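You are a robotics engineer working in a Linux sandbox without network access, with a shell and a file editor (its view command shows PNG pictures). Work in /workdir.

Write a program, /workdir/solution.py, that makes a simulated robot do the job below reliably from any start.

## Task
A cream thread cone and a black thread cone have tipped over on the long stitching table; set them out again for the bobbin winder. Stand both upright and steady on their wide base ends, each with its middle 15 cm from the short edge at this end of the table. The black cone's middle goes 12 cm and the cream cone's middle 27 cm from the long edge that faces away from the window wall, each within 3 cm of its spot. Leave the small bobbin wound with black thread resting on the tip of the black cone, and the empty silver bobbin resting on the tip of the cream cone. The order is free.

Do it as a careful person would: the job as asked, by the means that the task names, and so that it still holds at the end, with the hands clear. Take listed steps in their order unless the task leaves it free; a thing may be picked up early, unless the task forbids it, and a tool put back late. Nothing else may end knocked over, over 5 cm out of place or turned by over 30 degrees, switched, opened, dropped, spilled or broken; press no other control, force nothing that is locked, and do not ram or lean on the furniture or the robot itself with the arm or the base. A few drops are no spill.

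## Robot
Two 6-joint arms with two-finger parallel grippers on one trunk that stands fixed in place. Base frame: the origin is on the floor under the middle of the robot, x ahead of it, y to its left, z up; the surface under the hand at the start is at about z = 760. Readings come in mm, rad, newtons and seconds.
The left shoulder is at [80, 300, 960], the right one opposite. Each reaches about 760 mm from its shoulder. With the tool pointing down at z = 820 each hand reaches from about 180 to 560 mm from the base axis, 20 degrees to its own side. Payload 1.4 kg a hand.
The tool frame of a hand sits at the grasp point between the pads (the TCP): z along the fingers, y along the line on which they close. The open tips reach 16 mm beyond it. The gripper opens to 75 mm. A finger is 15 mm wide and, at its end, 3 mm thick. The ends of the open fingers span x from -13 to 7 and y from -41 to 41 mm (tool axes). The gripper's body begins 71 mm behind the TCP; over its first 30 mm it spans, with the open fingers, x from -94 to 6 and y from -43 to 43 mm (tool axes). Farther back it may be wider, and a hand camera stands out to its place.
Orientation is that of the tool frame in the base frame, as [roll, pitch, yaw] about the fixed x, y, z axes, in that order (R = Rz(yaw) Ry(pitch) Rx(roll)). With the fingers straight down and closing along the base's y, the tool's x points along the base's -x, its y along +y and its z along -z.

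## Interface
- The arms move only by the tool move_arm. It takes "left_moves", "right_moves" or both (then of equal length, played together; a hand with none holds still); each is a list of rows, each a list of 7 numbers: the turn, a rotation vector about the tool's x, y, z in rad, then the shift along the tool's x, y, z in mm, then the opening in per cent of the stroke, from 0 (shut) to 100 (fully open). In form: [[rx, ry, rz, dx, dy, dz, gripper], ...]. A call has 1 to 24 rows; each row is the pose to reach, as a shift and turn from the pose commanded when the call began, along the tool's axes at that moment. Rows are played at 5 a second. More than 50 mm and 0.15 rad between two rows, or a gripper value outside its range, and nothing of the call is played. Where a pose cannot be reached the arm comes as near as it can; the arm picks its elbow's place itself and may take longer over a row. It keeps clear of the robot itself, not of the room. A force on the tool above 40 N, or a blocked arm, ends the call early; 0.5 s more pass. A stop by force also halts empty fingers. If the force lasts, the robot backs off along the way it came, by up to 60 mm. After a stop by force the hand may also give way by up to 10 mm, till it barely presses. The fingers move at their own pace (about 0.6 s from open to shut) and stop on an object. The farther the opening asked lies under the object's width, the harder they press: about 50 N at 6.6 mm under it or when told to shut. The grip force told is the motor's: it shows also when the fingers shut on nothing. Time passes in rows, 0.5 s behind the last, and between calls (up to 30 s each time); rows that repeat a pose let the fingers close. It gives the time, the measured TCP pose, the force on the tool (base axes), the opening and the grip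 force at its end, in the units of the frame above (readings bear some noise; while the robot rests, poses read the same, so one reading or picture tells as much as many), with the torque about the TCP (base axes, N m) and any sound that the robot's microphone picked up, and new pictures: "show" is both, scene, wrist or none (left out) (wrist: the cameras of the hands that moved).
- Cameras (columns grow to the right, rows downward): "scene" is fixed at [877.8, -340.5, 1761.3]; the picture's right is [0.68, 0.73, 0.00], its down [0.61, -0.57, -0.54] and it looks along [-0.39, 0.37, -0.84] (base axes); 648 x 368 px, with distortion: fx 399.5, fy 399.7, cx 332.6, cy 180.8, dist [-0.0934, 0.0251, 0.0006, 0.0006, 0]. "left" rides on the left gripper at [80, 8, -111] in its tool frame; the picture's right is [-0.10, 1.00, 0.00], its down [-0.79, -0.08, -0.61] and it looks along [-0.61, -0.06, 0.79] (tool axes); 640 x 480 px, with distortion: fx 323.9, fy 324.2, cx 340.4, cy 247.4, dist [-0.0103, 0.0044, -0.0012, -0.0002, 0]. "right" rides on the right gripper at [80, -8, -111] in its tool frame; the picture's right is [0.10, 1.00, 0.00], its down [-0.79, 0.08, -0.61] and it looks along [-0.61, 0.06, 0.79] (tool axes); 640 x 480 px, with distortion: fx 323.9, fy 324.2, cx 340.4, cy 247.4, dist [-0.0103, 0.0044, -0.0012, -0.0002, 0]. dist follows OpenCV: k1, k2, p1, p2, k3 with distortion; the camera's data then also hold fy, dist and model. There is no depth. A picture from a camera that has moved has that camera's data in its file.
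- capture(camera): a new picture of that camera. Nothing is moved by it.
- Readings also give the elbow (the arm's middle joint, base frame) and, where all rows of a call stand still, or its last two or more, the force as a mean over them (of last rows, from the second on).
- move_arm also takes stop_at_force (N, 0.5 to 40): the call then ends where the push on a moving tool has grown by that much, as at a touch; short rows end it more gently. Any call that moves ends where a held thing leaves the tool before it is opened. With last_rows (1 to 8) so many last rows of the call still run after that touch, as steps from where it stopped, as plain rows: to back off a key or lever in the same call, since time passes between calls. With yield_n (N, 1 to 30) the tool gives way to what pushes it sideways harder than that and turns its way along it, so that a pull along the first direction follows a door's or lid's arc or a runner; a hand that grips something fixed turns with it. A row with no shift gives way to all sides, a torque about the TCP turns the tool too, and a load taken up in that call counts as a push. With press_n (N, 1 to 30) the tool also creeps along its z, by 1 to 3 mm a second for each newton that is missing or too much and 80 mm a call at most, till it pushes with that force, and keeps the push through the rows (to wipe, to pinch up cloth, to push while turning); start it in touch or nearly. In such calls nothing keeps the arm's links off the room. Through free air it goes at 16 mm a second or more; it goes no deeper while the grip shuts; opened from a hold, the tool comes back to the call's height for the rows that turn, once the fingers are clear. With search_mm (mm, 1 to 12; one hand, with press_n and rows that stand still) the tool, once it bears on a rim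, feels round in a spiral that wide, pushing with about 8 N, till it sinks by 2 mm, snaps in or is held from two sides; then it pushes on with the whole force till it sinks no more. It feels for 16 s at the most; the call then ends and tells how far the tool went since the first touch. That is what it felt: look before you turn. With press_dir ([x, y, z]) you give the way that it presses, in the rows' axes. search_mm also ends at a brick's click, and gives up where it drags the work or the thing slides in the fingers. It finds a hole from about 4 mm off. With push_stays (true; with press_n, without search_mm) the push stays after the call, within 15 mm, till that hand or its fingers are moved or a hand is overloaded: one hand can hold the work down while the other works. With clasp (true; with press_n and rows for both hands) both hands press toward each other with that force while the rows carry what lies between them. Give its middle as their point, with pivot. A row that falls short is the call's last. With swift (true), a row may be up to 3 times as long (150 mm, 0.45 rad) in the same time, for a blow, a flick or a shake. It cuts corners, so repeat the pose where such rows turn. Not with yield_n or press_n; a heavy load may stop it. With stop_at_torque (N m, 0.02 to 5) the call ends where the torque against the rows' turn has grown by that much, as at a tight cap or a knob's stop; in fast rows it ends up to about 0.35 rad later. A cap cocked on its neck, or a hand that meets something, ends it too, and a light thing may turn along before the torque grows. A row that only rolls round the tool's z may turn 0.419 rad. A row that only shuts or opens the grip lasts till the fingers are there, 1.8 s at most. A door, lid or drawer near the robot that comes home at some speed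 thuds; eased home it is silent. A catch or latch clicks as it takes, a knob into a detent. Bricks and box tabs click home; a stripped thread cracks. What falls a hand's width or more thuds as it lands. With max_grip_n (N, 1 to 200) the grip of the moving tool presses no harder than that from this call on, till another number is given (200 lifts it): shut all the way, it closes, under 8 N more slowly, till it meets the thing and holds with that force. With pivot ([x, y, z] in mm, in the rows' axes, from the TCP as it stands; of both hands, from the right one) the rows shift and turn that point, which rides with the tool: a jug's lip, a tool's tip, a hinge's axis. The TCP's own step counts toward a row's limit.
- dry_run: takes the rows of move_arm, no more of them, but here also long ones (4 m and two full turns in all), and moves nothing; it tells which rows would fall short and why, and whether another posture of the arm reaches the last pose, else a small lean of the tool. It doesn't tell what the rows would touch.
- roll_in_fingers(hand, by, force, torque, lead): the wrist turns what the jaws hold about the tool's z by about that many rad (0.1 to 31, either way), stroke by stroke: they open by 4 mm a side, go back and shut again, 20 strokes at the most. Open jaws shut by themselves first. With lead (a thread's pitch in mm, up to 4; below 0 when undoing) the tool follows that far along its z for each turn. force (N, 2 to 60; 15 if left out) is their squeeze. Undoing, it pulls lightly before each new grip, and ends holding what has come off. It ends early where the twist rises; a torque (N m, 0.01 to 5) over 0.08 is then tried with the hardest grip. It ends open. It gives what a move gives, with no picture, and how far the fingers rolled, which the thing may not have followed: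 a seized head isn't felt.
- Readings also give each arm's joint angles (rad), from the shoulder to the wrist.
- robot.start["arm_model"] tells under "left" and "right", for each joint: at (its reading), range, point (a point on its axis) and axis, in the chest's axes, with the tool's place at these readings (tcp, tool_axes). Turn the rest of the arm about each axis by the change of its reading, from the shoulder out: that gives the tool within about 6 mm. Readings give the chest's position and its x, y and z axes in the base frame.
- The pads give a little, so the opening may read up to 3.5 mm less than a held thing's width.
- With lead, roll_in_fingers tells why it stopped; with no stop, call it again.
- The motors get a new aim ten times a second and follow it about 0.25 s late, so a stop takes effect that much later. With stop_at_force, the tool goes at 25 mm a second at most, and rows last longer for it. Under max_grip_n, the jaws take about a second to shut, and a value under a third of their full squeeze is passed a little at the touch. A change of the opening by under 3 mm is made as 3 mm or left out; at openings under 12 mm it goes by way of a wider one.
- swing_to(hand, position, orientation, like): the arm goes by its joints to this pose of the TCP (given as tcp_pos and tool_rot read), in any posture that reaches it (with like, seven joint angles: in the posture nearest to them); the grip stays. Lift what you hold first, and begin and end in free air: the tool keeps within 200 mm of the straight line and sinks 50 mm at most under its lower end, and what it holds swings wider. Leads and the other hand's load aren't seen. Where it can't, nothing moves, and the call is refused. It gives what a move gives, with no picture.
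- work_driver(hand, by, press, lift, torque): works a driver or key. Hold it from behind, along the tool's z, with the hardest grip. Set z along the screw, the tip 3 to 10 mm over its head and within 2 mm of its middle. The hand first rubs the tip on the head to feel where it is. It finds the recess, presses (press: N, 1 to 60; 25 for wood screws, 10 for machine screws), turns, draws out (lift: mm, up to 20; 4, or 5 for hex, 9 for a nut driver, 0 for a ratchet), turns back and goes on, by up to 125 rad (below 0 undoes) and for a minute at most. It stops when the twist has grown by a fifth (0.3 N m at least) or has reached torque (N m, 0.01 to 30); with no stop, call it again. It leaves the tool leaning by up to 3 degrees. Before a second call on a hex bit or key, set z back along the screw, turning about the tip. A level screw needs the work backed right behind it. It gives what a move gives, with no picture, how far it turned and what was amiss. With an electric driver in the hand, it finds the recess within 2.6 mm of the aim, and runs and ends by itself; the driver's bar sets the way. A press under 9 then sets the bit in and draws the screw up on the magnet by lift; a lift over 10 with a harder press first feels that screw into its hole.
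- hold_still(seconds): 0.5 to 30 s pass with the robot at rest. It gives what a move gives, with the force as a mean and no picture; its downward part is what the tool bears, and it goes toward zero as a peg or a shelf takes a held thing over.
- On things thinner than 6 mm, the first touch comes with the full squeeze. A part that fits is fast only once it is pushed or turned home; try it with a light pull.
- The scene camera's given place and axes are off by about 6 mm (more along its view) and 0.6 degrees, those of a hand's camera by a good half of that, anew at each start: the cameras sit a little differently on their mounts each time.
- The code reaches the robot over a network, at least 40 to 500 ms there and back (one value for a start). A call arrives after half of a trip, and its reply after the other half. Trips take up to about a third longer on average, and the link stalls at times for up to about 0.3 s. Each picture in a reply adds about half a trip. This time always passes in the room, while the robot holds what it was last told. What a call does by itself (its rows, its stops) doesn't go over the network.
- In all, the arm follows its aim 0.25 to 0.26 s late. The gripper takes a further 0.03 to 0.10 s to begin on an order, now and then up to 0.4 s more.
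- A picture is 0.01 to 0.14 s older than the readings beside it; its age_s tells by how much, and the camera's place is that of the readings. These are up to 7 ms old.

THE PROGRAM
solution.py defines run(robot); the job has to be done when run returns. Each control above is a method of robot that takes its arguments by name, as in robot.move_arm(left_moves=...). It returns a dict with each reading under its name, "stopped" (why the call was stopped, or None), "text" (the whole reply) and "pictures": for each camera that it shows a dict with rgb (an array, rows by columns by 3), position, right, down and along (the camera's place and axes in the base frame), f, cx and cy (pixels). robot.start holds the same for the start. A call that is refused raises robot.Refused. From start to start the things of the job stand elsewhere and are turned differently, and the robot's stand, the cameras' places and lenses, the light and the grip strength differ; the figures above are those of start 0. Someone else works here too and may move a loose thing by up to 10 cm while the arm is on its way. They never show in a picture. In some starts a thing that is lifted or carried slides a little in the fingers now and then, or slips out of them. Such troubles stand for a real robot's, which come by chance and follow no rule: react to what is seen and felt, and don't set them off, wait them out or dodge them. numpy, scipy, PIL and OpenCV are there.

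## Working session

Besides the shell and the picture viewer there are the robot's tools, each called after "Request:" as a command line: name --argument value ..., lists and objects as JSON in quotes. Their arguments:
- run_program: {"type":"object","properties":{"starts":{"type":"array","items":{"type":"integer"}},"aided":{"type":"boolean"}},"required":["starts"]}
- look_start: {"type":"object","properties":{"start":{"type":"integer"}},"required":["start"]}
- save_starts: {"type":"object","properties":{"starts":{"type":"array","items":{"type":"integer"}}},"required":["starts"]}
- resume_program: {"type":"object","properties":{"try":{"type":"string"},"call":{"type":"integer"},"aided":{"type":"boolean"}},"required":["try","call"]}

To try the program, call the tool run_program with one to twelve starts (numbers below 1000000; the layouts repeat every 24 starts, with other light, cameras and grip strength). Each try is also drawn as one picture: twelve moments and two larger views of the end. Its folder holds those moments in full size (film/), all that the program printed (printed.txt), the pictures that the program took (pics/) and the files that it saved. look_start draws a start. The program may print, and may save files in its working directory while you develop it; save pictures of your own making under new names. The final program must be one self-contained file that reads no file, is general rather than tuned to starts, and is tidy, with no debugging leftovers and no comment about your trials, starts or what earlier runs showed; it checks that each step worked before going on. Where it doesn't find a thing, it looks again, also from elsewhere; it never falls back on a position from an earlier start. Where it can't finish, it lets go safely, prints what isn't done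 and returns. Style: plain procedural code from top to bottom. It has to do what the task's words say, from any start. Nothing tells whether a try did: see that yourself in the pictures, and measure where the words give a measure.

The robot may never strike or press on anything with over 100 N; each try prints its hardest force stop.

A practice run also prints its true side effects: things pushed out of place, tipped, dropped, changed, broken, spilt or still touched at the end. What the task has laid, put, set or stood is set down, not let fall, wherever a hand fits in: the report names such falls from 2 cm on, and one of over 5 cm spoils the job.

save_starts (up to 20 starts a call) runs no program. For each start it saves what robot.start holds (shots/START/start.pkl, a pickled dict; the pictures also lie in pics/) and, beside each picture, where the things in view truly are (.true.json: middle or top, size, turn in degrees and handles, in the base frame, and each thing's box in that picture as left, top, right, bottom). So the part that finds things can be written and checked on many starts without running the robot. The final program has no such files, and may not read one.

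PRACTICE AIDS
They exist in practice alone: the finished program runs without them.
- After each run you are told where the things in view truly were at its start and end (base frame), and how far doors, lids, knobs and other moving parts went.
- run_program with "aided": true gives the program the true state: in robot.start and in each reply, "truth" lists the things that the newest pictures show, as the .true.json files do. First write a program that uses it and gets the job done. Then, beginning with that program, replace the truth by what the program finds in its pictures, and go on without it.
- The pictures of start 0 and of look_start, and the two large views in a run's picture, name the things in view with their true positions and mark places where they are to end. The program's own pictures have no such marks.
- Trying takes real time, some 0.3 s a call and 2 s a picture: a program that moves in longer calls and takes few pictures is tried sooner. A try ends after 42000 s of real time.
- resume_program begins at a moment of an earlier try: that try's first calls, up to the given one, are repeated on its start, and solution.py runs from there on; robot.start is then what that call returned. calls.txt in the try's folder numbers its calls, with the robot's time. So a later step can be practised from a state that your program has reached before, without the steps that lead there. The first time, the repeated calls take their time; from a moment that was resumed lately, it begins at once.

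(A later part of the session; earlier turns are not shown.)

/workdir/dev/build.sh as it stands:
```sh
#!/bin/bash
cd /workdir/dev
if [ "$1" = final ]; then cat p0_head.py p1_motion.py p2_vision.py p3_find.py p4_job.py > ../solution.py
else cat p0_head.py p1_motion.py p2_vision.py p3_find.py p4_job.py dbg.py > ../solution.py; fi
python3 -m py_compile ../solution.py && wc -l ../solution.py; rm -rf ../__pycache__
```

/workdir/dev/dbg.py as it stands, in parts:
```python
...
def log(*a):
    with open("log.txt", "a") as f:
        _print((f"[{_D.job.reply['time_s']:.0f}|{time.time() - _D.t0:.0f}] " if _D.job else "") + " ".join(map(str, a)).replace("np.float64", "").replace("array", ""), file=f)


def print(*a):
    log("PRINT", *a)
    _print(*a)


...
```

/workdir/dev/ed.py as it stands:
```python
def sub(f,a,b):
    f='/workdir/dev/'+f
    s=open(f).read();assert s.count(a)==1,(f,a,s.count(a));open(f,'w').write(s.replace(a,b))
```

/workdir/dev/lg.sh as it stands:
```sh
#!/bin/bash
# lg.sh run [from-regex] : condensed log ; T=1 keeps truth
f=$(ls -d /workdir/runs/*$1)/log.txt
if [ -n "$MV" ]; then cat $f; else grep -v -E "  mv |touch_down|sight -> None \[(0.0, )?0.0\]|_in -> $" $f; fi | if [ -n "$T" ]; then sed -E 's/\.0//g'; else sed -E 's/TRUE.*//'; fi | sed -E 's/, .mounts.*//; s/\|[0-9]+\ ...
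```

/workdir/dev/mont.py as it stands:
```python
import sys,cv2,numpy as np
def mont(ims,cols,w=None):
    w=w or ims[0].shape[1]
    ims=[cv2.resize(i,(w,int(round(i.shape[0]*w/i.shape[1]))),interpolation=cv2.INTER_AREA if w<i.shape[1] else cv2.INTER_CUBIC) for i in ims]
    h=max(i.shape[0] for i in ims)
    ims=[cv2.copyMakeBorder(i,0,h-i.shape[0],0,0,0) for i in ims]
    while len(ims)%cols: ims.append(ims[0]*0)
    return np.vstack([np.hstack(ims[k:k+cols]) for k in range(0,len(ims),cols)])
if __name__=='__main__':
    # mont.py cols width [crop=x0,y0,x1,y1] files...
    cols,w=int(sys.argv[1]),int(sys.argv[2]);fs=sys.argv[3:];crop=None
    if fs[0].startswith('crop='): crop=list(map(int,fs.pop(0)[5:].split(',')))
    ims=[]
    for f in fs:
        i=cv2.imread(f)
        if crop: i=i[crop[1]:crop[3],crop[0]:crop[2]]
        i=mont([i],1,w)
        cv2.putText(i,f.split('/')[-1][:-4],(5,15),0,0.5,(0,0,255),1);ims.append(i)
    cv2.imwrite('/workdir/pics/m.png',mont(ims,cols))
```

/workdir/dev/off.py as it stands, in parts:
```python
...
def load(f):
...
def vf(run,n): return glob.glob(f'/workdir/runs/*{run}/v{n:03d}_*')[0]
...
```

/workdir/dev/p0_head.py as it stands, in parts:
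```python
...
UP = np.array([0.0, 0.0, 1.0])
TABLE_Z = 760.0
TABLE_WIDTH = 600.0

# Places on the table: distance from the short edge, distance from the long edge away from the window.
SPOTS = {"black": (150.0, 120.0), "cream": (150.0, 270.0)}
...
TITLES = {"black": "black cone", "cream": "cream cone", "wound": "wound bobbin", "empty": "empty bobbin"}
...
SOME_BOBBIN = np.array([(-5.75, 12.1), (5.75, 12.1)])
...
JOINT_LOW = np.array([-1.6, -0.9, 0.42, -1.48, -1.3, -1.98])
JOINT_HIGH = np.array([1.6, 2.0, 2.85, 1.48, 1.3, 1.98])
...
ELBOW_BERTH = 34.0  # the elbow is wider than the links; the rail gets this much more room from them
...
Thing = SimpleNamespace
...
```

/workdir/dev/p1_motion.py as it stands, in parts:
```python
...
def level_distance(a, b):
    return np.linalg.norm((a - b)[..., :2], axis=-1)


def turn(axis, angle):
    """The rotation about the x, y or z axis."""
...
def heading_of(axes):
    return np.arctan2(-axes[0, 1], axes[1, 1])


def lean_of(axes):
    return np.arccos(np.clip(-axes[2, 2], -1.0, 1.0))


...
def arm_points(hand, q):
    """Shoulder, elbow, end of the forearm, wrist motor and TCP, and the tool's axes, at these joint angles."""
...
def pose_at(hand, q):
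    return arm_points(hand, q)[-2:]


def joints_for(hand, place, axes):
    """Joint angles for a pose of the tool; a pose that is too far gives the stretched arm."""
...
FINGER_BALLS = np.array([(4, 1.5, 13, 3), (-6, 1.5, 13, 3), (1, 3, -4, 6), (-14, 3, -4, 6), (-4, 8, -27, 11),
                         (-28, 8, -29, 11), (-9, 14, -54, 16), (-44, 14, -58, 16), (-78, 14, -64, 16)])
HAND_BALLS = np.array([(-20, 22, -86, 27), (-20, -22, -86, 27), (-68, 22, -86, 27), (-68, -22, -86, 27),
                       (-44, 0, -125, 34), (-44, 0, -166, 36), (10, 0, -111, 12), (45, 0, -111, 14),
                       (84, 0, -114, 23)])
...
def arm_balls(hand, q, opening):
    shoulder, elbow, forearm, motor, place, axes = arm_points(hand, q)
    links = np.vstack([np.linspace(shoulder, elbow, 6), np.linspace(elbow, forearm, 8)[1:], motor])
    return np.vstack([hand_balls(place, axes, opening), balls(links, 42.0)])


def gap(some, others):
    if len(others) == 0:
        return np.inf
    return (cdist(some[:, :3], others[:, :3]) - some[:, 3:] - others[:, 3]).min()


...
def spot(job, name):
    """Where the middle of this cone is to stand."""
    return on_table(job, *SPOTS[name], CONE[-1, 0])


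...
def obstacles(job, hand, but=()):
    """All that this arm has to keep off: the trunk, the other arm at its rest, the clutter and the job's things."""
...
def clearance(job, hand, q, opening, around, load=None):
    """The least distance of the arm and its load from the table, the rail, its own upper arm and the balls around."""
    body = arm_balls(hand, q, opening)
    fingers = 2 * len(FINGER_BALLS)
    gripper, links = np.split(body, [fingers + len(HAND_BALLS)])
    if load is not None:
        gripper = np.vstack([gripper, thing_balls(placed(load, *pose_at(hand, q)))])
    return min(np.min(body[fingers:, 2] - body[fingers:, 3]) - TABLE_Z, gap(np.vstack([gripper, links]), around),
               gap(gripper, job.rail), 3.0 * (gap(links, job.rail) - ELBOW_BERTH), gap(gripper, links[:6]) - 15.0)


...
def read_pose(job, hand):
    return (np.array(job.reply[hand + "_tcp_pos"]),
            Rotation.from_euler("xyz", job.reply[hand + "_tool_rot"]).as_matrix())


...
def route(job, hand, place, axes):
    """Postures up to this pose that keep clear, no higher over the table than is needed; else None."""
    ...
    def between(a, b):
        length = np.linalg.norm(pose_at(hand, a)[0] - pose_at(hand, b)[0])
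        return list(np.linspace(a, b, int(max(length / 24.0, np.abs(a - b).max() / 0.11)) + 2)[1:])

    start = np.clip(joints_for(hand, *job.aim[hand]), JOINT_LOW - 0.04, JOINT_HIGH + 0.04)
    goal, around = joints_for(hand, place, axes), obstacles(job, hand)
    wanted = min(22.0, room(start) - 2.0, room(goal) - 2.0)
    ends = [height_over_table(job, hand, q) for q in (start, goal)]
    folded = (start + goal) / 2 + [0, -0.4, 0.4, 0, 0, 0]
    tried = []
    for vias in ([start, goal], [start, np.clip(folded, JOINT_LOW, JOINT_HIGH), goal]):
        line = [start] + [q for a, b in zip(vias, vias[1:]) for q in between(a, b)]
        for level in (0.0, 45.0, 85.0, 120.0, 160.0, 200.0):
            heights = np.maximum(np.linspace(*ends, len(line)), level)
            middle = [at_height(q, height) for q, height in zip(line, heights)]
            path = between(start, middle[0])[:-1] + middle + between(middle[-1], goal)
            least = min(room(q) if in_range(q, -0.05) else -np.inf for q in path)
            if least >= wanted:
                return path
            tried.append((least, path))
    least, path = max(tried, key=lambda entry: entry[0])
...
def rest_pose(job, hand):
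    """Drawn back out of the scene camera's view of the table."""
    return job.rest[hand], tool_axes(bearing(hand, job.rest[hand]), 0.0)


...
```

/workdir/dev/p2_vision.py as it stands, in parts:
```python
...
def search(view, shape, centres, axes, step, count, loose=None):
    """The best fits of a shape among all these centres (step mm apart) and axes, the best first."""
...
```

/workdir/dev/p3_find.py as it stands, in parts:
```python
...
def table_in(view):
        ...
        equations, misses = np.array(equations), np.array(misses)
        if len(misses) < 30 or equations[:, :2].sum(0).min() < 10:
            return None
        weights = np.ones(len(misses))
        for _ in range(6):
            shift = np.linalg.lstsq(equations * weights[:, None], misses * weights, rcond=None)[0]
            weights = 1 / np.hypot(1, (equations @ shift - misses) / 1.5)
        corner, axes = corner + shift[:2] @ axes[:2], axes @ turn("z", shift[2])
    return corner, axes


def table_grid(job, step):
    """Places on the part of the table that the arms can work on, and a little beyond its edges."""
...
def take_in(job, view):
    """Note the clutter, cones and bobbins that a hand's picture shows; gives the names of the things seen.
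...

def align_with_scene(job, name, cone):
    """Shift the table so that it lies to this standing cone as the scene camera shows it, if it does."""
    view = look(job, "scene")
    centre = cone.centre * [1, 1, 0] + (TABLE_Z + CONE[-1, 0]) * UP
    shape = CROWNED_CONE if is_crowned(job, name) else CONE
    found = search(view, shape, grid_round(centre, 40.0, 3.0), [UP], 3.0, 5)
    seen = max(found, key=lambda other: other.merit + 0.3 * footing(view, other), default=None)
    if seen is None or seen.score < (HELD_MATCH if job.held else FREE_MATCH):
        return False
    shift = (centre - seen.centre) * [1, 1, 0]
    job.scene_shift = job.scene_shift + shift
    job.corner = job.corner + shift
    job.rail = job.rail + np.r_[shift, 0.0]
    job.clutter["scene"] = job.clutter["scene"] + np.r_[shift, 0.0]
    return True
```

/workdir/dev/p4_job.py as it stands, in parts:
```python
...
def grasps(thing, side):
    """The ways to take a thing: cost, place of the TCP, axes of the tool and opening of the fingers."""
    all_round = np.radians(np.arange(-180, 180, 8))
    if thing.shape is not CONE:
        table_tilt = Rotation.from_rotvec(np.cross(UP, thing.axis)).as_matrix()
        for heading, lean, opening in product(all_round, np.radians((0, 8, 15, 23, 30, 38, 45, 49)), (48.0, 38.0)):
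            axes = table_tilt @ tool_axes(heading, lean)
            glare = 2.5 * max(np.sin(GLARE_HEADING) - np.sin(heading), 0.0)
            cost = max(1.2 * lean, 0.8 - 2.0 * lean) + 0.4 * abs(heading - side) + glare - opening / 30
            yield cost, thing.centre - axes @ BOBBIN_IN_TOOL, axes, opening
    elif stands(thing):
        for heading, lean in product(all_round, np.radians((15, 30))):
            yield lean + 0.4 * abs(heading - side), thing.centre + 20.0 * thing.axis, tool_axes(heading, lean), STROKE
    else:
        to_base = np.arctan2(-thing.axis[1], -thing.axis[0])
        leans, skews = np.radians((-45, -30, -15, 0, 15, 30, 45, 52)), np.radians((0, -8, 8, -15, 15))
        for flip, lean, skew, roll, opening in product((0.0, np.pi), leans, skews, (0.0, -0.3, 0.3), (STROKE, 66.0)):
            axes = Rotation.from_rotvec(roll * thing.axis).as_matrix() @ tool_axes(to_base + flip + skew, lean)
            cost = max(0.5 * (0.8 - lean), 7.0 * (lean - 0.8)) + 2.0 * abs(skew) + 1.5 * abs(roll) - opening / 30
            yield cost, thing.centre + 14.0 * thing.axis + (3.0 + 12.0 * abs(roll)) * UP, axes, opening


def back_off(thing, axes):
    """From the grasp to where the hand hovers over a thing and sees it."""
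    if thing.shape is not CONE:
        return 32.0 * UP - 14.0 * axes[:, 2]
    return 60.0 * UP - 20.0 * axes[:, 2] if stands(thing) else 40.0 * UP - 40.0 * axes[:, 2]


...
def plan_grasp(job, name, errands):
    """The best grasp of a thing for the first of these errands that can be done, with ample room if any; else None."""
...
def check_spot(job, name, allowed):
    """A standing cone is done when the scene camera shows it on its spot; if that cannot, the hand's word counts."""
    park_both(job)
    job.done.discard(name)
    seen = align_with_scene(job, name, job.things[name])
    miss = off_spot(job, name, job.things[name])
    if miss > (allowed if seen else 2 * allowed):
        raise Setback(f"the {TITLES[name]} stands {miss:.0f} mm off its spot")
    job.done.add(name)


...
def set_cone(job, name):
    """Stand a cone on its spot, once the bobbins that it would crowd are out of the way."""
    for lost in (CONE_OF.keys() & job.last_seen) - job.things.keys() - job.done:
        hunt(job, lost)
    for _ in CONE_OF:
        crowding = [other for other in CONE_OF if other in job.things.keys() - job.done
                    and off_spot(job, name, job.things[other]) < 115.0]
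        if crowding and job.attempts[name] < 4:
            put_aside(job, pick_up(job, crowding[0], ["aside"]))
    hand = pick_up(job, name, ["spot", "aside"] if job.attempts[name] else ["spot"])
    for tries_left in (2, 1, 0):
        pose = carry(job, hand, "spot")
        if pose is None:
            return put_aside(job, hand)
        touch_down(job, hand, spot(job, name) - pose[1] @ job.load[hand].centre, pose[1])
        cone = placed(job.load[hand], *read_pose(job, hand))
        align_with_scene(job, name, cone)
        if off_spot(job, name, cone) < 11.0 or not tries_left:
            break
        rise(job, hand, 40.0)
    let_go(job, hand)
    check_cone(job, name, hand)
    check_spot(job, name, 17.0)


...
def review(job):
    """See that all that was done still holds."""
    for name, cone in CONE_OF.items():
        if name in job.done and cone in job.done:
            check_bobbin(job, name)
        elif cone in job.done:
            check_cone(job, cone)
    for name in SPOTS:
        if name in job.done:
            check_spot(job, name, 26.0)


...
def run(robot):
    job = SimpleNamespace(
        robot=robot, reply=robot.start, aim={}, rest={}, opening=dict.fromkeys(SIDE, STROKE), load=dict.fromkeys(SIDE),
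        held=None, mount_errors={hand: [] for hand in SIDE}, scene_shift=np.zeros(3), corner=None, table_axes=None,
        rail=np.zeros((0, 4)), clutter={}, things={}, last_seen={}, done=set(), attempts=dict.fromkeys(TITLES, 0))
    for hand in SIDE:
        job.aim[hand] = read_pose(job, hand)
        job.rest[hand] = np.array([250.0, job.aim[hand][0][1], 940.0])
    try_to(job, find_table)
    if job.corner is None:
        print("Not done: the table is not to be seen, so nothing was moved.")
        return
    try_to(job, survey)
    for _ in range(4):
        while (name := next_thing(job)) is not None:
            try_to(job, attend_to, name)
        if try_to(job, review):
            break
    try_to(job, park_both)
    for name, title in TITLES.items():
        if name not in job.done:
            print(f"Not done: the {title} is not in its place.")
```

View /workdir/pics/m.png

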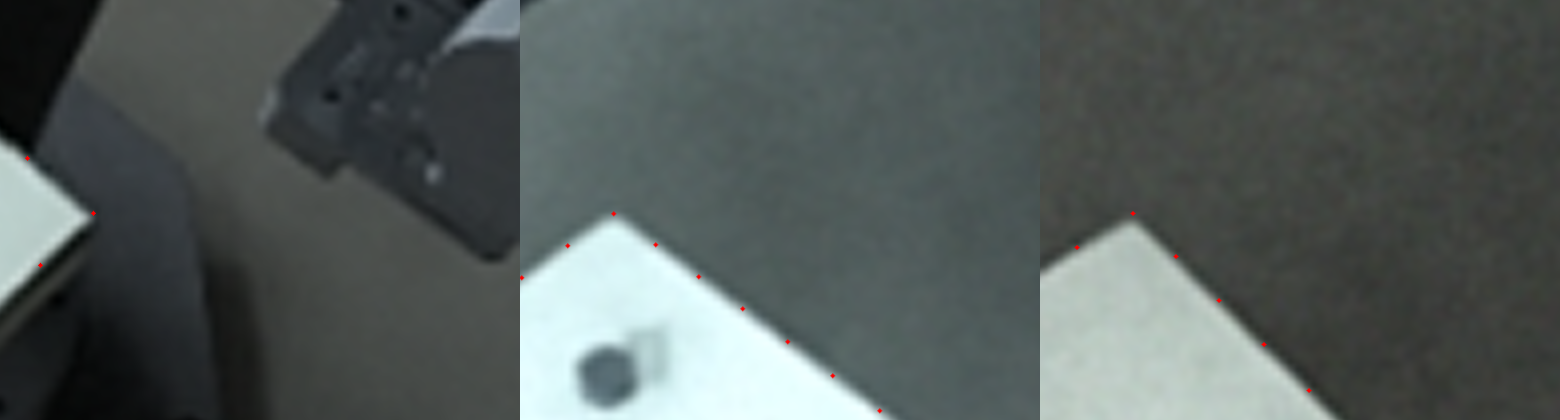

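```bash
cd /workdir/dev; f() { T=1 MV=$5 W=175 ./lg.sh $1 2>/dev/null | grep -B$3 -A$4 -m1 "$2" | sed -E "s/$6//; s/F \[[^]]*\]//" | grep -v -E "touch_down|take_in|recover"; echo; }; f 024_start168 "no clear way" 9 8 "" "TRUE.*"; f 024_start186 "nothing was there" 16 6 1 "TRUE thread[^;]*; thread[^;]*; "; f 024_start202 "cream cone is not" 14 7 "" "; empty.*"
```

```text
[240] sight -> (0.54 [418.7  10.5 824.6] ax [ -1   8 100]) moved [-0.5 -2.5  0.8]
[240] bobbin_on_tip -> (0.63 [418.5  17.6 891.4] ax [  1   8 100]) off [ 0.3  1.8 -1.3]
[240] attend_to === empty
[240] pick_up === empty ['tip', 'aside']
[240] plan_grasp -> empty ['tip', 'aside'] right cost -0.95 [ 516.7 -353.7  782.7] head 68 lean 2 op 48 room 18
[246]   LOOK 42 right look_closely [1] 
[246] bobbins_in -> (0.79 [ 496.6 -353.2  762.5] ax [  2   4 100])
[246] plan_grasp -> empty ['tip', 'aside'] right cost -17 [ 497.2 -351.8  773.4] head 68 lean 3 op 48 room 21
[246] PRINT Setback: there is no clear way for the right arm.
[246] attend_to === empty
[246] pick_up === empty ['tip', 'aside']
[246] plan_grasp -> empty ['tip', 'aside'] right cost -1.31 [ 497.2 -351.8  773.4] head 68 lean 3 op 48 room 21
[250]   LOOK 43 right look_closely [7] 
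[250] bobbins_in -> (0.77 [ 496.6 -350.1  759.5] ax [  1   4 100])
[250] plan_grasp -> empty ['tip', 'aside'] right cost -1.45 [ 497.3 -348.7  770.4] head 60 lean 3 op 48 room 22

[288] name_by_feel -> ('wound', 22.9, 'wound')
[290]       mv left 1 at [657.1 102.8 786.8] defl [ -4.9   1.8 -13.9]  q2 0.83 op 22.9 16.2 
[290]   LOOK 42 left check_load [5] empty  [402, -124, 891] 0; bobbin [657, 100, 788] 1
[290] check_load -> ('(00 [ 4.4  0.8 10.3] ax [-73   0 -68])', [(0.77)])
[290] carry -> None
[290] put_aside === left
[295]       mv left 10 at [542.7  74.6 808.9] defl [-1.1  2.3 -6.3]  q2 1.67 op 22.9 17.1 
[295]   LOOK 43 left check_load [2] empty  [402, -124, 891] 0; bobbin [545, 69, 812] 1
[295] check_load -> ('(00 [ 3.9 -0.6 15.7] ax [-86   8 -50])', [(0.51), (0.43), (0.64)])
[295] carry -> aside [545.5  74.9 776.9] head -20 lean 43
[299]       mv left 1 at [539.5  76.1 777.4] defl [ 0.7 -0.4  5.1]  q2 1.70 op 22.9 17.1 
[300]       mv left 1 at [541.2  75.7 772.5] defl [-3.6  2.1  0.4]  q2 1.70 op 22.9 16.5 
[302]       mv left 1 at [542.3  74.1 770. ] defl [-0.2 -0.5  6. ]  q2 1.70 op 22.9 16.6 
[303]       mv left 1 at [542.8  74.5 764.7] defl [-1.2 -0.7  5.7]  q2 1.70 op 22.9 16.2 
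[304]       mv left 1 at [544.3  72.4 761.3] defl [ 1.9 -2.6  9.4]  q2 1.70 op 22.9 15.8 
[304] PRINT Setback: nothing was there to bear on.
[304] put_aside === left
[307]       mv left 6 at [541.   78.6 816.7] defl [-5.1  1.4 -9.6]  q2 1.67 op 22.9 16 
[307]   LOOK 44 left check_load [5] empty  [402, -124, 891] 0; bobbin [543, 71, 820] 2
[307] check_load -> ('(00 [ 5.   0.5 12.9] ax [-87   3 -50])', [(0.64)])
[307] carry -> aside [542.3  77.4 783.2] head -20 lean 42

[142]   LOOK 24 right reach_round [1] TRUE thread [465, -10, 822] 0; thread [456, 70, 822] 0
[142] sight -> (0.72 [616.5 -81.3 773.9] ax [  0  -5 100]) moved [ 0.1 -0.3 -1.3]
[145]   LOOK 25 right reach_round [1] TRUE thread [465, -10, 822] 0; thread [456, 70, 822] 0
[145] sight -> (0.59 [617.6 -81.9 771.6] ax [  0  -6 100]) moved [ 1.1 -0.6 -2.3]
[145] reach_round -> (00 [-0.3 -0.2 13.7] ax [-49  -2 -87])
[149] name_by_feel -> ('wound', 24.7, 'empty')
[151]   LOOK 26 right check_load [1] TRUE thread [465, -10, 822] 0; thread [456, 70, 822] 0
[151] check_load -> ('(00 [-1.7 -0.1 15.4] ax [-50  -2 -86])', [(0.7)])
[156]   LOOK 27 right check_load [1] TRUE thread [465, -10, 822] 0; thread [456, 70, 822] 0
[156] check_load -> ('(00 [-1.1 -0.  13.9] ax [-50  -1 -86])', [(0.67)])
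[156] carry -> tip [442.4 -75.8 910.1] head 4 lean 32
[156]   LOOK 28 right check_load [1] TRUE thread [465, -10, 822] 0; thread [456, 70, 822] 0
[156] check_load -> ('(00 [-0.9  0.  13.6] ax [-50  -2 -86])', [(0.66)])
[156] sight -> None [(05), (0.11), (06)]
[156] PRINT Setback: the cream cone is not where it was.
[156] put_aside === right
[161]   LOOK 29 right check_load [1] TRUE thread [465, -10, 822] 0; thread [456, 70, 822] 0
[161] check_load -> ('(00 [-1.4  0.1 14.5] ax [-50  -2 -86])', [(0.63)])
[161] carry -> aside [ 497.3 -235.4  777.7] head 4 lean 32
[164] let_go === right
[171] attend_to === cream
```

```bash
cd /workdir/dev; export OMP_NUM_THREADS=1 OPENBLAS_NUM_THREADS=1; cat > t85.py <<'E'
from off import *
job,v,T=load(vf('024_start168',42));take_in(job,v)
g=plan_grasp(job,'empty',['tip','aside']);job.opening['right']=g.opening
p=g.place+back_off(job.things['empty'],g.axes)
a=joints_for('right',*job.aim['right']);b=joints_for('right',p,g.axes)
print(job.aim['right'][0],np.degrees(heading_of(job.aim['right'][1])),np.degrees(lean_of(job.aim['right'][1])),np.round(a,2).tolist(),np.round(b,2).tolist(),p)
around=obstacles(job,'right')
for q in np.linspace(a,b,9):
    body=arm_balls('right',q,48);n=2*len(FINGER_BALLS)+len(HAND_BALLS)
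    print(pose_at('right',q)[0],'%.0f'%clearance(job,'right',q,48,around),'%.0f %.0f %.0f'%(gap(body,around),gap(body[:n],job.rail),gap(body[n:],job.rail)))
print(route(job,'right',p,g.axes) is not None)
job.aim['right']=rest_pose(job,'right');print(route(job,'right',p,g.axes) is not None)
E
python3 t85.py
```

```text
[ 451.  -321.   901.8] -30.16243966384665 30.52832934820909 [0.01, 0.23, 1.92, 0.52, 0.27, 0.47] [-0.01, 0.85, 1.27, 1.04, 0.04, -1.19] [ 497.4 -351.2  819.4]
[ 451.  -321.   901.8] 35 40 54 46
[ 453.2 -325.4  893.2] 37 40 59 46
[ 456.6 -330.4  884.8] 32 40 59 45
[ 461.2 -335.6  876.3] 33 40 34 45
[ 467.  -340.6  867.1] 12 40 12 43
[ 473.9 -345.1  857.1] 3 40 3 43
[ 481.5 -348.5  845.9] 16 40 16 42
[ 489.5 -350.7  833.3] 26 40 43 43
[ 497.4 -351.2  819.4] 21 39 74 41
False
False
```

```bash
cd /workdir/dev; export OMP_NUM_THREADS=1 OPENBLAS_NUM_THREADS=1; python3 - <<'E'
from ed import sub
sub('p1_motion.py','''    folded = (start + goal) / 2 + [0, -0.4, 0.4, 0, 0, 0]
    tried = []
    for vias in ([start, goal], [start, np.clip(folded, JOINT_LOW, JOINT_HIGH), goal]):
        line = [start] + [q for a, b in zip(vias, vias[1:]) for q in between(a, b)]
''','''    folded = np.clip((start + goal) / 2 + [0, -0.4, 0.4, 0, 0, 0], JOINT_LOW, JOINT_HIGH)
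    rolled_first, rolled_last = np.r_[start[:5], goal[5]], np.r_[goal[:5], start[5]]
    tried = []
    for via in ((start + goal) / 2, folded, rolled_first, rolled_last):
        line = [start] + between(start, via) + between(via, goal)
''')
sub('p0_head.py','''TABLE_WIDTH = 600.0
''','''TABLE_WIDTH = 600.0
TOP_INSET = 3.0  # the light part of the top ends this far inside the table's edges
''')
sub('p3_find.py','''    return corner, axes


def table_grid''','''    return corner - TOP_INSET * (axes[0] + axes[1]), axes


def table_grid''')
sub('p3_find.py','''def align_with_scene(job, name, cone):''','''def shift_table(job, shift):
    """Shift all that the scene camera has shown, to suit a hand that is not quite where it reads."""
    shift = shift * [1, 1, 0]
    job.scene_shift = job.scene_shift + shift
    job.corner = job.corner + shift
    job.rail = job.rail + np.r_[shift, 0.0]
    job.clutter["scene"] = job.clutter["scene"] + np.r_[shift, 0.0]


def align_with_scene(job, name, cone):''')
sub('p3_find.py','''    shift = (centre - seen.centre) * [1, 1, 0]
    job.scene_shift = job.scene_shift + shift
    job.corner = job.corner + shift
    job.rail = job.rail + np.r_[shift, 0.0]
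    job.clutter["scene"] = job.clutter["scene"] + np.r_[shift, 0.0]
    return True''','''    shift_table(job, centre - seen.centre)
    return True''')
sub('p4_job.py','''    if miss > (allowed if seen else 2 * allowed):
''','''    if miss > (allowed if seen else 2 * allowed):
        job.misses[name] = job.things[name].centre - spot(job, name)
''')
sub('p4_job.py','''    for tries_left in (2, 1, 0):
''','''    if name in job.misses:  # how far off it stood tells where the spot is for this hand, unless it was moved since
        felt_spot = job.last_seen[name] - job.misses.pop(name)
        if level_distance(felt_spot, spot(job, name)) < 35.0:
            shift_table(job, felt_spot - spot(job, name))
    for tries_left in (2, 1, 0):
''')
sub('p4_job.py','''        rail=np.zeros((0, 4)), clutter={}, things={}, last_seen={}, done=set(), attempts=dict.fromkeys(TITLES, 0))''','''        rail=np.zeros((0, 4)), clutter={}, things={}, last_seen={}, misses={}, done=set(),
        attempts=dict.fromkeys(TITLES, 0))''')
sub('p4_job.py','check_spot(job, name, 17.0)','check_spot(job, name, 18.0)')
sub('p4_job.py','check_spot(job, name, 26.0)','check_spot(job, name, 25.0)')
E
python3 t85.py | tail -2; awk 'length>120{print FILENAME": "FNR}' p*.py; ./build.sh
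```

```text
True
True
1682 ../solution.py
```

Request:
run_program --starts '[182,216,217,219,220,221,223,224,225,226,227,228]' --aided true

```text
start 182: the program ran to its end; ended at 295 s after 229 calls; force stops 0; side effects: none; picture: runs/025_start182/film.png
truly, at the start (base frame, mm): thread cone middle [633.0, 0.0, 787.0], turned -90.0 degrees; thread cone middle [634.0, 115.0, 787.0], turned -90.0 degrees; empty bobbin middle [618.0, -83.0, 766.0], turned 72.0 degrees; bobbin middle [495.0, 101.0, 765.0], turned -25.0 degrees
truly, at the end (base frame, mm): thread cone middle [400.0, -67.0, 822.0], turned -13.0 degrees; thread cone middle [392.0, 72.0, 822.0], turned 20.0 degrees; empty bobbin middle [402.0, -66.0, 891.0], turned 56.0 degrees; bobbin middle [393.0, 72.0, 890.0], turned -67.0 degrees
Setback: the black cone stands 24 mm off its spot.

start 216: the program ran to its end; ended at 372 s after 285 calls; force stops 0; side effects: none; picture: runs/025_start216/film.png
truly, at the start (base frame, mm): thread cone middle [633.0, -50.0, 787.0], turned -90.0 degrees; thread cone middle [634.0, 65.0, 787.0], turned -90.0 degrees; empty bobbin middle [517.0, -350.0, 766.0], turned -13.0 degrees; bobbin middle [395.0, -58.0, 765.0], turned 120.0 degrees
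truly, at the end (base frame, mm): thread cone middle [393.0, -117.0, 822.0], turned -84.0 degrees; thread cone middle [400.0, 27.0, 822.0], turned -16.0 degrees; empty bobbin middle [393.0, -116.0, 891.0], turned -77.0 degrees; bobbin middle [400.0, 30.0, 890.0], turned 104.0 degrees
Setback: the right arm stopped: stopped in row 8 (right hand): the held thing left the tool; the commanded pose is now the measured one.
Setback: the right arm stopped: stopped in row 10 (right hand): the held thing left the tool; the commanded pose is now the measured one.
Setback: the right arm touches something.

start 217: the program ran to its end; ended at 404 s after 237 calls; force stops 0; side effects: none; picture: runs/025_start217/film.png
truly, at the start (base frame, mm): thread cone middle [633.0, 0.0, 787.0], turned -90.0 degrees; thread cone middle [634.0, 115.0, 787.0], turned -90.0 degrees; empty bobbin middle [658.0, -236.0, 766.0], turned -26.0 degrees; bobbin middle [583.0, 73.0, 765.0], turned 96.0 degrees
truly, at the end (base frame, mm): thread cone middle [401.0, -76.0, 822.0], turned -127.0 degrees; thread cone middle [390.0, 84.0, 822.0], turned -16.0 degrees; empty bobbin middle [401.0, -78.0, 891.0], turned 39.0 degrees; bobbin middle [389.0, 84.0, 890.0], turned 77.0 degrees

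start 219: the program ran to its end; ended at 289 s after 206 calls; force stops 0; side effects: none; picture: runs/025_start219/film.png
truly, at the start (base frame, mm): thread cone middle [633.0, -50.0, 787.0], turned -90.0 degrees; thread cone middle [634.0, 65.0, 787.0], turned -90.0 degrees; empty bobbin middle [519.0, -267.0, 766.0], turned -122.0 degrees; bobbin middle [280.0, 125.0, 765.0], turned -97.0 degrees; thread cone middle [744.0, -290.0, 822.0], turned 29.0 degrees; thread cone middle [824.0, -290.0, 822.0], turned 12.0 degrees
truly, at the end (base frame, mm): thread cone middle [401.0, -129.0, 822.0], turned -137.0 degrees; thread cone middle [401.0, 31.0, 822.0], turned -20.0 degrees; empty bobbin middle [403.0, -128.0, 891.0], turned -137.0 degrees; bobbin middle [402.0, 31.0, 890.0], turned -107.0 degrees
Setback: the wound bobbin is not where it was.

start 220: the program ran to its end; ended at 503 s after 275 calls; force stops 0; side effects: none; picture: runs/025_start220/film.png
truly, at the start (base frame, mm): thread cone middle [633.0, -50.0, 787.0], turned -90.0 degrees; thread cone middle [634.0, 65.0, 787.0], turned -90.0 degrees; empty bobbin middle [629.0, -115.0, 766.0], turned -167.0 degrees; bobbin middle [607.0, 28.0, 765.0], turned -9.0 degrees
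truly, at the end (base frame, mm): thread cone middle [405.0, -125.0, 822.0], turned 177.0 degrees; thread cone middle [401.0, 28.0, 822.0], turned -40.0 degrees; empty bobbin middle [408.0, -124.0, 891.0], turned -171.0 degrees; bobbin middle [404.0, 25.0, 890.0], turned 20.0 degrees
Setback: the right arm stopped: stopped in row 8 (right hand): the held thing left the tool; the commanded pose is now the measured one.
Setback: the right arm stopped: stopped in row 9 (right hand): the held thing left the tool; the commanded pose is now the measured one.

start 221: the program ran to its end; ended at 520 s after 293 calls; force stops 0; side effects: none; picture: runs/025_start221/film.png
truly, at the start (base frame, mm): thread cone middle [633.0, -50.0, 787.0], turned -90.0 degrees; thread cone middle [629.0, 69.0, 787.0], turned -91.0 degrees; empty bobbin middle [672.0, -270.0, 766.0], turned -121.0 degrees; bobbin middle [398.0, -40.0, 765.0], turned -146.0 degrees
truly, at the end (base frame, mm): thread cone middle [410.0, -119.0, 822.0], turned -132.0 degrees; thread cone middle [401.0, 20.0, 822.0], turned -17.0 degrees; empty bobbin middle [410.0, -120.0, 891.0], turned 172.0 degrees; bobbin middle [397.0, 20.0, 890.0], turned -170.0 degrees
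Setback: the wound bobbin is not where it was.
Setback: the left arm stopped: stopped in row 8 (left hand): the held thing left the tool; the commanded pose is now the measured one.

start 223: the program ran to its end; ended at 353 s after 253 calls; force stops 0; side effects: none; picture: runs/025_start223/film.png
truly, at the start (base frame, mm): thread cone middle [633.0, -50.0, 787.0], turned -90.0 degrees; thread cone middle [634.0, 65.0, 787.0], turned -90.0 degrees; empty bobbin middle [477.0, -228.0, 766.0], turned 137.0 degrees; bobbin middle [423.0, 106.0, 765.0], turned -146.0 degrees; thread cone middle [703.0, -290.0, 822.0], turned 29.0 degrees; thread cone middle [783.0, -290.0, 822.0], turned 12.0 degrees
truly, at the end (base frame, mm): thread cone middle [398.0, -116.0, 822.0], turned -133.0 degrees; thread cone middle [404.0, 30.0, 822.0], turned -18.0 degrees; empty bobbin middle [399.0, -114.0, 891.0], turned 121.0 degrees; bobbin middle [405.0, 31.0, 890.0], turned 112.0 degrees
Setback: the empty bobbin is not where it was.

start 224: the program ran to its end; ended at 299 s after 211 calls; force stops 0; side effects: none; picture: runs/025_start224/film.png
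truly, at the start (base frame, mm): thread cone middle [633.0, 0.0, 787.0], turned -90.0 degrees; thread cone middle [634.0, 115.0, 787.0], turned -90.0 degrees; empty bobbin middle [406.0, -239.0, 766.0], turned 70.0 degrees; bobbin middle [319.0, -9.0, 765.0], turned 68.0 degrees; thread cone middle [670.0, -240.0, 822.0], turned 29.0 degrees; thread cone middle [750.0, -240.0, 822.0], turned 12.0 degrees
truly, at the end (base frame, mm): thread cone middle [397.0, -76.0, 822.0], turned -129.0 degrees; thread cone middle [405.0, 75.0, 822.0], turned -11.0 degrees; empty bobbin middle [399.0, -76.0, 891.0], turned 70.0 degrees; bobbin middle [408.0, 74.0, 890.0], turned 82.0 degrees; thread cone middle [670.0, -240.0, 822.0], turned 29.0 degrees

start 225: the program ran to its end; ended at 419 s after 267 calls; force stops 0; side effects: none; picture: runs/025_start225/film.png
truly, at the start (base frame, mm): thread cone middle [621.0, -9.0, 786.0], turned 124.0 degrees; thread cone middle [634.0, 67.0, 786.0], turned -90.0 degrees; empty bobbin middle [682.0, -76.0, 766.0], turned -52.0 degrees; bobbin middle [531.0, -12.0, 765.0], turned -51.0 degrees
truly, at the end (base frame, mm): thread cone middle [410.0, -124.0, 822.0], turned -71.0 degrees; thread cone middle [417.0, 37.0, 822.0], turned -27.0 degrees; empty bobbin middle [413.0, -122.0, 891.0], turned -63.0 degrees; bobbin middle [418.0, 36.0, 890.0], turned -117.0 degrees
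Setback: the cream cone is not where it was.
Setback: the right arm stopped: stopped in row 6 (right hand): the held thing left the tool; the commanded pose is now the measured one.
Setback: the wound bobbin is not where it was.

start 226: the program ran to its end; ended at 247 s after 190 calls; force stops 0; side effects: none; picture: runs/025_start226/film.png
truly, at the start (base frame, mm): thread cone middle [683.0, 0.0, 787.0], turned -90.0 degrees; thread cone middle [684.0, 115.0, 787.0], turned -90.0 degrees; empty bobbin middle [623.0, -82.0, 766.0], turned -25.0 degrees; bobbin middle [514.0, 167.0, 765.0], turned 100.0 degrees
truly, at the end (base frame, mm): thread cone middle [450.0, -73.0, 822.0], turned -107.0 degrees; thread cone middle [452.0, 73.0, 822.0], turned -7.0 degrees; empty bobbin middle [452.0, -72.0, 891.0], turned -49.0 degrees; bobbin middle [454.0, 72.0, 890.0], turned 82.0 degrees

start 227: the program ran to its end; ended at 346 s after 227 calls; force stops 0; side effects: none; picture: runs/025_start227/film.png
truly, at the start (base frame, mm): thread cone middle [633.0, -100.0, 787.0], turned -90.0 degrees; thread cone middle [634.0, 15.0, 787.0], turned -90.0 degrees; empty bobbin middle [478.0, -255.0, 766.0], turned 98.0 degrees; bobbin middle [273.0, 70.0, 765.0], turned -109.0 degrees; thread cone middle [742.0, -340.0, 822.0], turned 29.0 degrees; thread cone middle [822.0, -340.0, 822.0], turned 12.0 degrees
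truly, at the end (base frame, mm): thread cone middle [400.0, -174.0, 822.0], turned -139.0 degrees; thread cone middle [393.0, -17.0, 822.0], turned -133.0 degrees; empty bobbin middle [403.0, -174.0, 891.0], turned 75.0 degrees; bobbin middle [395.0, -14.0, 890.0], turned -173.0 degrees

start 228: the program ran to its end; ended at 357 s after 262 calls; force stops 0; side effects: none; picture: runs/025_start228/film.png
truly, at the start (base frame, mm): thread cone middle [633.0, -50.0, 787.0], turned -90.0 degrees; thread cone middle [634.0, 65.0, 787.0], turned -90.0 degrees; empty bobbin middle [504.0, -98.0, 766.0], turned -65.0 degrees; bobbin middle [394.0, 94.0, 765.0], turned 79.0 degrees; thread cone middle [797.0, -290.0, 822.0], turned 29.0 degrees
truly, at the end (base frame, mm): thread cone middle [400.0, -124.0, 822.0], turned -130.0 degrees; thread cone middle [403.0, 27.0, 822.0], turned -16.0 degrees; empty bobbin middle [401.0, -122.0, 891.0], turned -41.0 degrees; bobbin middle [405.0, 27.0, 890.0], turned 63.0 degrees
```

```bash
cd /workdir/dev; f() { T=1 MV=$5 W=215 ./lg.sh $1 2>/dev/null | grep -B$3 -A$4 -m1 "$2" | sed -E "s/$6//; s/F \[[^]]*\]//" | grep -v -E "touch_down|take_in|recover"; echo; }; f 025_start216 "touches something" 12 10 1 "TRUE thread[^;]*; thread[^;]*; "; f 025_start225 "cream cone is not" 8 8 "" "; empty.*"; f 025_start225 "wound bobbin is not" 8 6 "" "TRUE thread[^;]*; thread[^;]*; "
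```

```text
[298] sight -> (0.63 [ 371.7 -129.9  823.6] ax [  8   5 100]) moved [-15.3   3.2   4.2]
[298] bobbins_in -> (0.83 [ 511.  -358.8  777.8] ax [  1  -2 100])
[298] plan_grasp -> empty ['tip', 'aside'] right cost -1.31 [ 511.5 -358.1  788.8] head 68 lean 1 op 48 room 17
[303]       mv right 6 at [ 513.4 -357.8  838.1] defl [1.8 1.4 0.9]  q2 1.13 op 47.5 0 
[303]   LOOK 55 right hover_over [1] empty  [517, -350, 766] 0; bobbin [400, 30, 890] 0; thread [850, -393, 822] 0
[303] sight -> (0.87 [ 514.7 -356.4  773.5] ax [  3  -5 100]) moved [ 3.6  2.4 -4.3]
[305]       mv right 1 at [ 515.6 -355.7  808.6] defl [ 3.6 -2.  10.3]  q2 1.16 op 47.5 0 
[305]   LOOK 56 right reach_round [1] empty  [517, -350, 766] 0; bobbin [400, 30, 890] 0
[305] sight -> (0.85 [ 517.3 -353.3  771.5] ax [  4  -5 100]) moved [ 2.6  3.1 -2. ]
[308]       mv right 1 at [ 517.6 -351.8  780. ] defl [ 3.6 -1.8  7.5]  q2 1.17 op 47.5 0.1 ('EXTRA', {'the right forearm leant on something, up to 5 N': ''})
[308] PRINT Setback: the right arm touches something.
[310]       mv right 1 at [ 517.2 -352.3  839.3] defl [-3.  -0.4 -7.7]  q2 16 op 47.5 0 
[310] attend_to === empty
[310] pick_up === empty ['tip', 'aside']
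[310] plan_grasp -> empty ['tip', 'aside'] right cost -1.54 [ 518.  -352.9  782.5] head 76 lean 4 op 48 room 14
[313]       mv right 6 at [ 517.5 -351.8  899.4] defl [-1.7  0.9 -8. ]  q2 0.95 op 74.5 0.1 
[313]   LOOK 57 right look_closely [1] empty  [517, -350, 766] 0; bobbin [400, 30, 890] 0; thread [850, -393, 822] 0
[313] sight -> None [0]
[313] sight -> None [0, 0]
[313] bobbins_in -> (0.76 [ 513.3 -357.5  777.4] ax [  1  -2 100])

[33] bobbins_in -> (0.53 [540.8  14.8 780.3] ax [ -4  -1 100])
[33] sight -> (0.37 [682.2  25.9 801.1] ax [-95 -26 -18]) moved [29.5 18.7  5.5]
[33] plan_grasp -> cream ['spot'] left cost -2.27 [668.9  22.3 805.3] head 12 lean 48 op 75 room 17
[50]   LOOK 5 left look_closely [6] TRUE thread [621, -9, 786] 95; thread [634, 67, 786] 95
[50] bobbins_in -> (0.64 [669.9 -72.4 769.2] ax [ -2   2 100])
[50] sight -> None [(07), (0.28), (0.25)]
[50] PRINT Setback: the cream cone is not where it was.
[50] attend_to === black
[50] hunt === black
[65]   LOOK 6 right hunt [1] TRUE thread [621, -9, 786] 95; thread [634, 67, 786] 95
[65] cones_in -> (0.68 [639.4  -1.5 811.5] ax [-94 -28 -18])cream (0.53 [659.6  87.1 800.4] ax [-98  -7 -18])black (0.45 [761.   72.5 785. ] ax [ 78  60 -16])None
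[65] bobbins_in -> (0.76 [706.6 -64.4 795.8] ax [ -4   0 100]) (0.65 [560.6   6.8 765.9] ax [ -6   0 100])
[65] pick_up === black ['spot']

[263]   LOOK 37 right look_closely [1] empty  [516, -333, 766] 0; bobbin [531, -12, 765] 0
[263] sight -> (0.67 [424.2  53.4 828.5] ax [-11  -6  99]) moved [ 9.9 15.5 -1.4]
[263] bobbins_in -> (0.76 [549.4  19.  773.7] ax [ -5  -1 100])
[263] plan_grasp -> wound ['tip', 'aside'] right cost -29 [546.1  16.8 784. ] head 36 lean 26 op 48 room 32
[269]   LOOK 38 right hover_over [1] empty  [516, -333, 766] 0; bobbin [522, 72, 765] 0
[269] sight -> None [(0)]
[269] sight -> None [(0), (02)]
[269] PRINT Setback: the wound bobbin is not where it was.
[272] attend_to === empty
[272] hunt === empty
[277]   LOOK 39 right hunt [1] empty  [516, -333, 766] 0; bobbin [522, 72, 765] 0
[277] bobbins_in -> (0.69 [ 525.9 -329.   796.4] ax [ -7   4 100])
```

```bash
cd /workdir/dev; export OMP_NUM_THREADS=1 OPENBLAS_NUM_THREADS=1; cat > t86.py <<'E'
from off import *
import re
def corner(s):
    l=s%24
    return np.array([300 if l==10 else 200 if l==23 else 250, 200 if l in(1,8,14,21,10,23) else 100 if l in (6,11,16,19,22) else 150])
job,v,T=load(vf('025_start216',56))
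ax=read_pose(job,'right')[1];q=joints_for('right',np.array([517.6,-351.8,780.]),ax)
links=arm_balls('right',q,48)[2*len(FINGER_BALLS)+len(HAND_BALLS):]
d=np.linalg.norm(links[:,:2]-[350,-407],axis=1);print(job.rail[0],d.round(),links[d.argmin()],arm_points('right',q)[1])
E=[]
for f in sorted(glob.glob('/workdir/runs/02[01245]*/log.txt')):
    s=int(f.split('start')[1].split('/')[0]);t=open(f).read();m=re.search(r'table_in -> \(\((\[[^\]]*\]), \((.*?)\)',t)
    cs=re.findall(r"'corner', \((\[[^\]]*\])",t)
    if m and len(cs)>3:
        ang=np.radians(float(m.group(2)));off=np.array([0,0]) if '025_' in f else np.array([-3,3])
        post=np.array([100*np.cos(ang)+557*np.sin(ang)-100,100*np.sin(ang)-557*np.cos(ang)+557])
        a=np.array(eval(m.group(1)))[:2]-corner(s)+off+post;b=np.array([eval(c) for c in cs])[:,:2]-corner(s)+off+post
        E.append(np.r_[a,b[-3],b.mean(0),(a+b[-3])/2,(a+2*b.mean(0))/3])
E=np.array(E);print(len(E),E.mean(0),E.std(0),E.min(0),sep='\n')
E
python3 t86.py
```

```text
[ 342.9 -418.3  760.    25. ] [290. 249. 210. 172. 139. 112. 100.  99. 109. 127. 151. 178. 207. 257.] [ 366.5 -309.3 1082.8   42. ] [ 298.8 -307.3 1107.5]/workdir/dev/t86.py:19: RuntimeWarning: Mean of empty slice.
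  E=np.array(E);print(len(E),E.mean(0),E.std(0),E.min(0),sep='\n')
numpy/_core/_methods.py:144: RuntimeWarning: invalid value encountered in scalar divide
  ret = ret.dtype.type(ret / rcount)
numpy/_core/_methods.py:222: RuntimeWarning: Degrees of freedom <= 0 for slice
  ret = _var(a, axis=axis, dtype=dtype, out=out, ddof=ddof,
numpy/_core/_methods.py:180: RuntimeWarning: invalid value encountered in divide
  arrmean = um.true_divide(arrmean, div, out=arrmean,
numpy/_core/_methods.py:214: RuntimeWarning: invalid value encountered in scalar divide
  ret = ret.dtype.type(ret / rcount)
Traceback (most recent call last):
  File "/workdir/dev/t86.py", line 19, in <module>
    E=np.array(E);print(len(E),E.mean(0),E.std(0),E.min(0),sep='\n')
                                                  ~~~~~^^^
ValueError: zero-size array to reduction operation minimum which has no identity
```

```bash
cd /workdir/dev; export OMP_NUM_THREADS=1 OPENBLAS_NUM_THREADS=1; grep -m1 table_in ../runs/025_start216/log.txt; grep -m1 "align_with" ../runs/025_start216/log.txt; sed -i 's/\]), \\((\.\*?)\\)/XX/' t86.py; python3 - <<'E'
s=open('t86.py').read()
import re
i=s.index("m=re.search(");j=s.index("\n",i)
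s=s[:i]+r'''m=re.search(r'table_in -> \(\((\[[^\]]*\])\), \((.*?)\)',t)'''+s[j:]
open('t86.py','w').write(s)
E
python3 t86.py
```

```text
[6|12] table_in -> (([236.8, 145.6, 760. ]), (0.29449807043039844))
[133|311]   LOOK 21 scene align_with_scene [] TRUE thread [619.0, -58.0, 786.0] 95; thread [390.0, 31.0, 823.0] 2; empty  [517.0, -350.0, 766.0] 0; bobbin [532.0, -190.0, 765.0] 0
[ 342.9 -418.3  760.    25. ] [290. 249. 210. 172. 139. 112. 100.  99. 109. 127. 151. 178. 207. 257.] [ 366.5 -309.3 1082.8   42. ] [ 298.8 -307.3 1107.5]
59
[-2.3 -1.3 -3.2  0.5 -1.7 -1.1 -2.8 -0.4 -1.9 -1.2]
[10.4  8.8  4.   6.3  3.   5.7  6.3  5.2  5.   5.6]
[-25.2 -25.  -11.  -15.2  -9.  -11.7 -18.1 -11.7 -13.9 -12.5]
```

```bash
cd /workdir/dev; export OMP_NUM_THREADS=1 OPENBLAS_NUM_THREADS=1; cat > t87.py <<'E'
from off import *
import re
def corner(s):
    l=s%24
    return np.array([300 if l==10 else 200 if l==23 else 250, 200 if l in(1,8,14,21,10,23) else 100 if l in (6,11,16,19,22) else 150])
for run,pos in (('025_start216',(517,-350)),('025_start217',(658,-236)),('025_start221',(672,-270)),('024_start186',(644,-312)),('024_start214',(423,-357)),('021_start165',(366,-282)),('022_start188',(343,-306)),('024_start194',(290,-307)),('025_start224',(406,-239)),('022_start187',(591,-360)),('022_start183',(585,-298))):
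    f=sorted(glob.glob(f'/workdir/runs/{run}/v*_scene_*'))[-1]
    job,v,T=load(f);s=int(run[-3:]);job.done={'black','cream'};job.attempts['empty']=0;job.misses={}
    shift=np.r_[corner(s)+[100,-557]-job.rail[0,:2],0,0];job.rail=job.rail+shift;job.rail[:,3]=25
    out=[]
    for dy in (8,0,-8):
        job.things['empty']=Thing(shape=SOME_BOBBIN,centre=np.array([pos[0],pos[1]-dy,766.]),axis=UP)
        g=plan_grasp(job,'empty',['tip','aside'])
        if g is None: out.append('None');continue
        links=arm_balls(g.hand,joints_for(g.hand,g.place,g.axes),48)[2*len(FINGER_BALLS)+len(HAND_BALLS):]
        out.append(f"h{np.degrees(heading_of(g.axes)):4.0f} l{np.degrees(np.arcsin((turn('z',-heading_of(g.axes))@g.axes)[0,2])):3.0f} room {g.room:2.0f} post {gap(links,job.rail)+67:3.0f}")
    print(s%24,' | '.join(out))
E
python3 t87.py; python3 - <<'E'
from ed import sub
sub('p1_motion.py','3.0 * (gap(links, job.rail) - ELBOW_BERTH)','1.8 * (gap(links, job.rail) - ELBOW_BERTH)')
sub('p4_job.py','''        for heading, lean, opening in product(all_round, np.radians((0, 8, 15, 23, 30, 38, 45, 49)), (48.0, 38.0)):
''','''        leans = np.radians((-7, 0, 8, 15, 23, 30, 38, 45, 49))
        for heading, lean, opening in product(all_round, leans, (48.0, 38.0)):
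''')
E
echo; python3 t87.py
```

```text
0 h -36 l 45 room 11 post 105 | h  84 l  0 room  8 post 104 | h  68 l  0 room 19 post 108
1 h -28 l 38 room 16 post 106 | h -28 l 38 room 27 post 110 | h -20 l 30 room  6 post 103
5 h   4 l 30 room 41 post 117 | h   4 l 30 room 41 post 121 | h   4 l 30 room 41 post 125
18 h -28 l 30 room 24 post 109 | h -20 l 30 room 27 post 110 | h -12 l 30 room 29 post 111
22 h  12 l  8 room 24 post 110 | h  12 l 15 room 22 post 110 | h  12 l 15 room 40 post 117
21 h 116 l  0 room  5 post 107 | h -92 l 30 room 11 post 118 | h -20 l 30 room 10 post 110
20 h  28 l  0 room 26 post 114 | h  28 l  8 room 26 post 110 | h  12 l 15 room 29 post 112
2 h  20 l  0 room 24 post 109 | h  36 l  8 room 23 post 113 | h  44 l  8 room 31 post 126
8 h -20 l 23 room 32 post 112 | h  12 l 15 room 17 post 107 | h  12 l 15 room 35 post 113
19 h  12 l 23 room 35 post 113 | h   4 l 15 room 40 post 123 | h  12 l 15 room 40 post 128
15 h -20 l 23 room 27 post 110 | h  12 l 15 room 20 post 108 | h  12 l 15 room 33 post 113

0 h  76 l -7 room 20 post 112 | h  68 l -7 room 23 post 114 | h  60 l -7 room 28 post 116
1 h -28 l 38 room 10 post 106 | h -28 l 38 room 16 post 110 | h -28 l 38 room 22 post 113
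5 h   4 l 30 room 30 post 117 | h   4 l 30 room 36 post 121 | h   4 l 30 room 41 post 125
18 h -28 l 30 room 14 post 109 | h -28 l 30 room 22 post 113 | h -20 l 30 room 24 post 114
22 h  12 l  8 room 14 post 110 | h  12 l  8 room 26 post 116 | h  12 l 15 room 26 post 117
21 h 116 l  0 room  5 post 107 | h 124 l -7 room  9 post 131 | h  36 l -7 room 10 post 108
20 h  36 l  0 room 31 post 119 | h  44 l  8 room 23 post 115 | h  12 l 15 room 20 post 112
2 h  28 l  0 room 25 post 115 | h  44 l  8 room 23 post 116 | h  44 l  8 room 31 post 126
8 h -28 l 23 room 24 post 115 | h  12 l 15 room 10 post 107 | h  12 l 15 room 21 post 113
19 h   4 l 23 room 26 post 116 | h   4 l 15 room 40 post 123 | h  12 l 15 room 40 post 128
15 h -20 l 30 room 23 post 114 | h  12 l 15 room 12 post 108 | h  12 l 15 room 20 post 113
```

```bash
cd /workdir/dev; awk 'length>120{print FILENAME": "FNR}' p*.py; ./build.sh
```

```text
1683 ../solution.py
```

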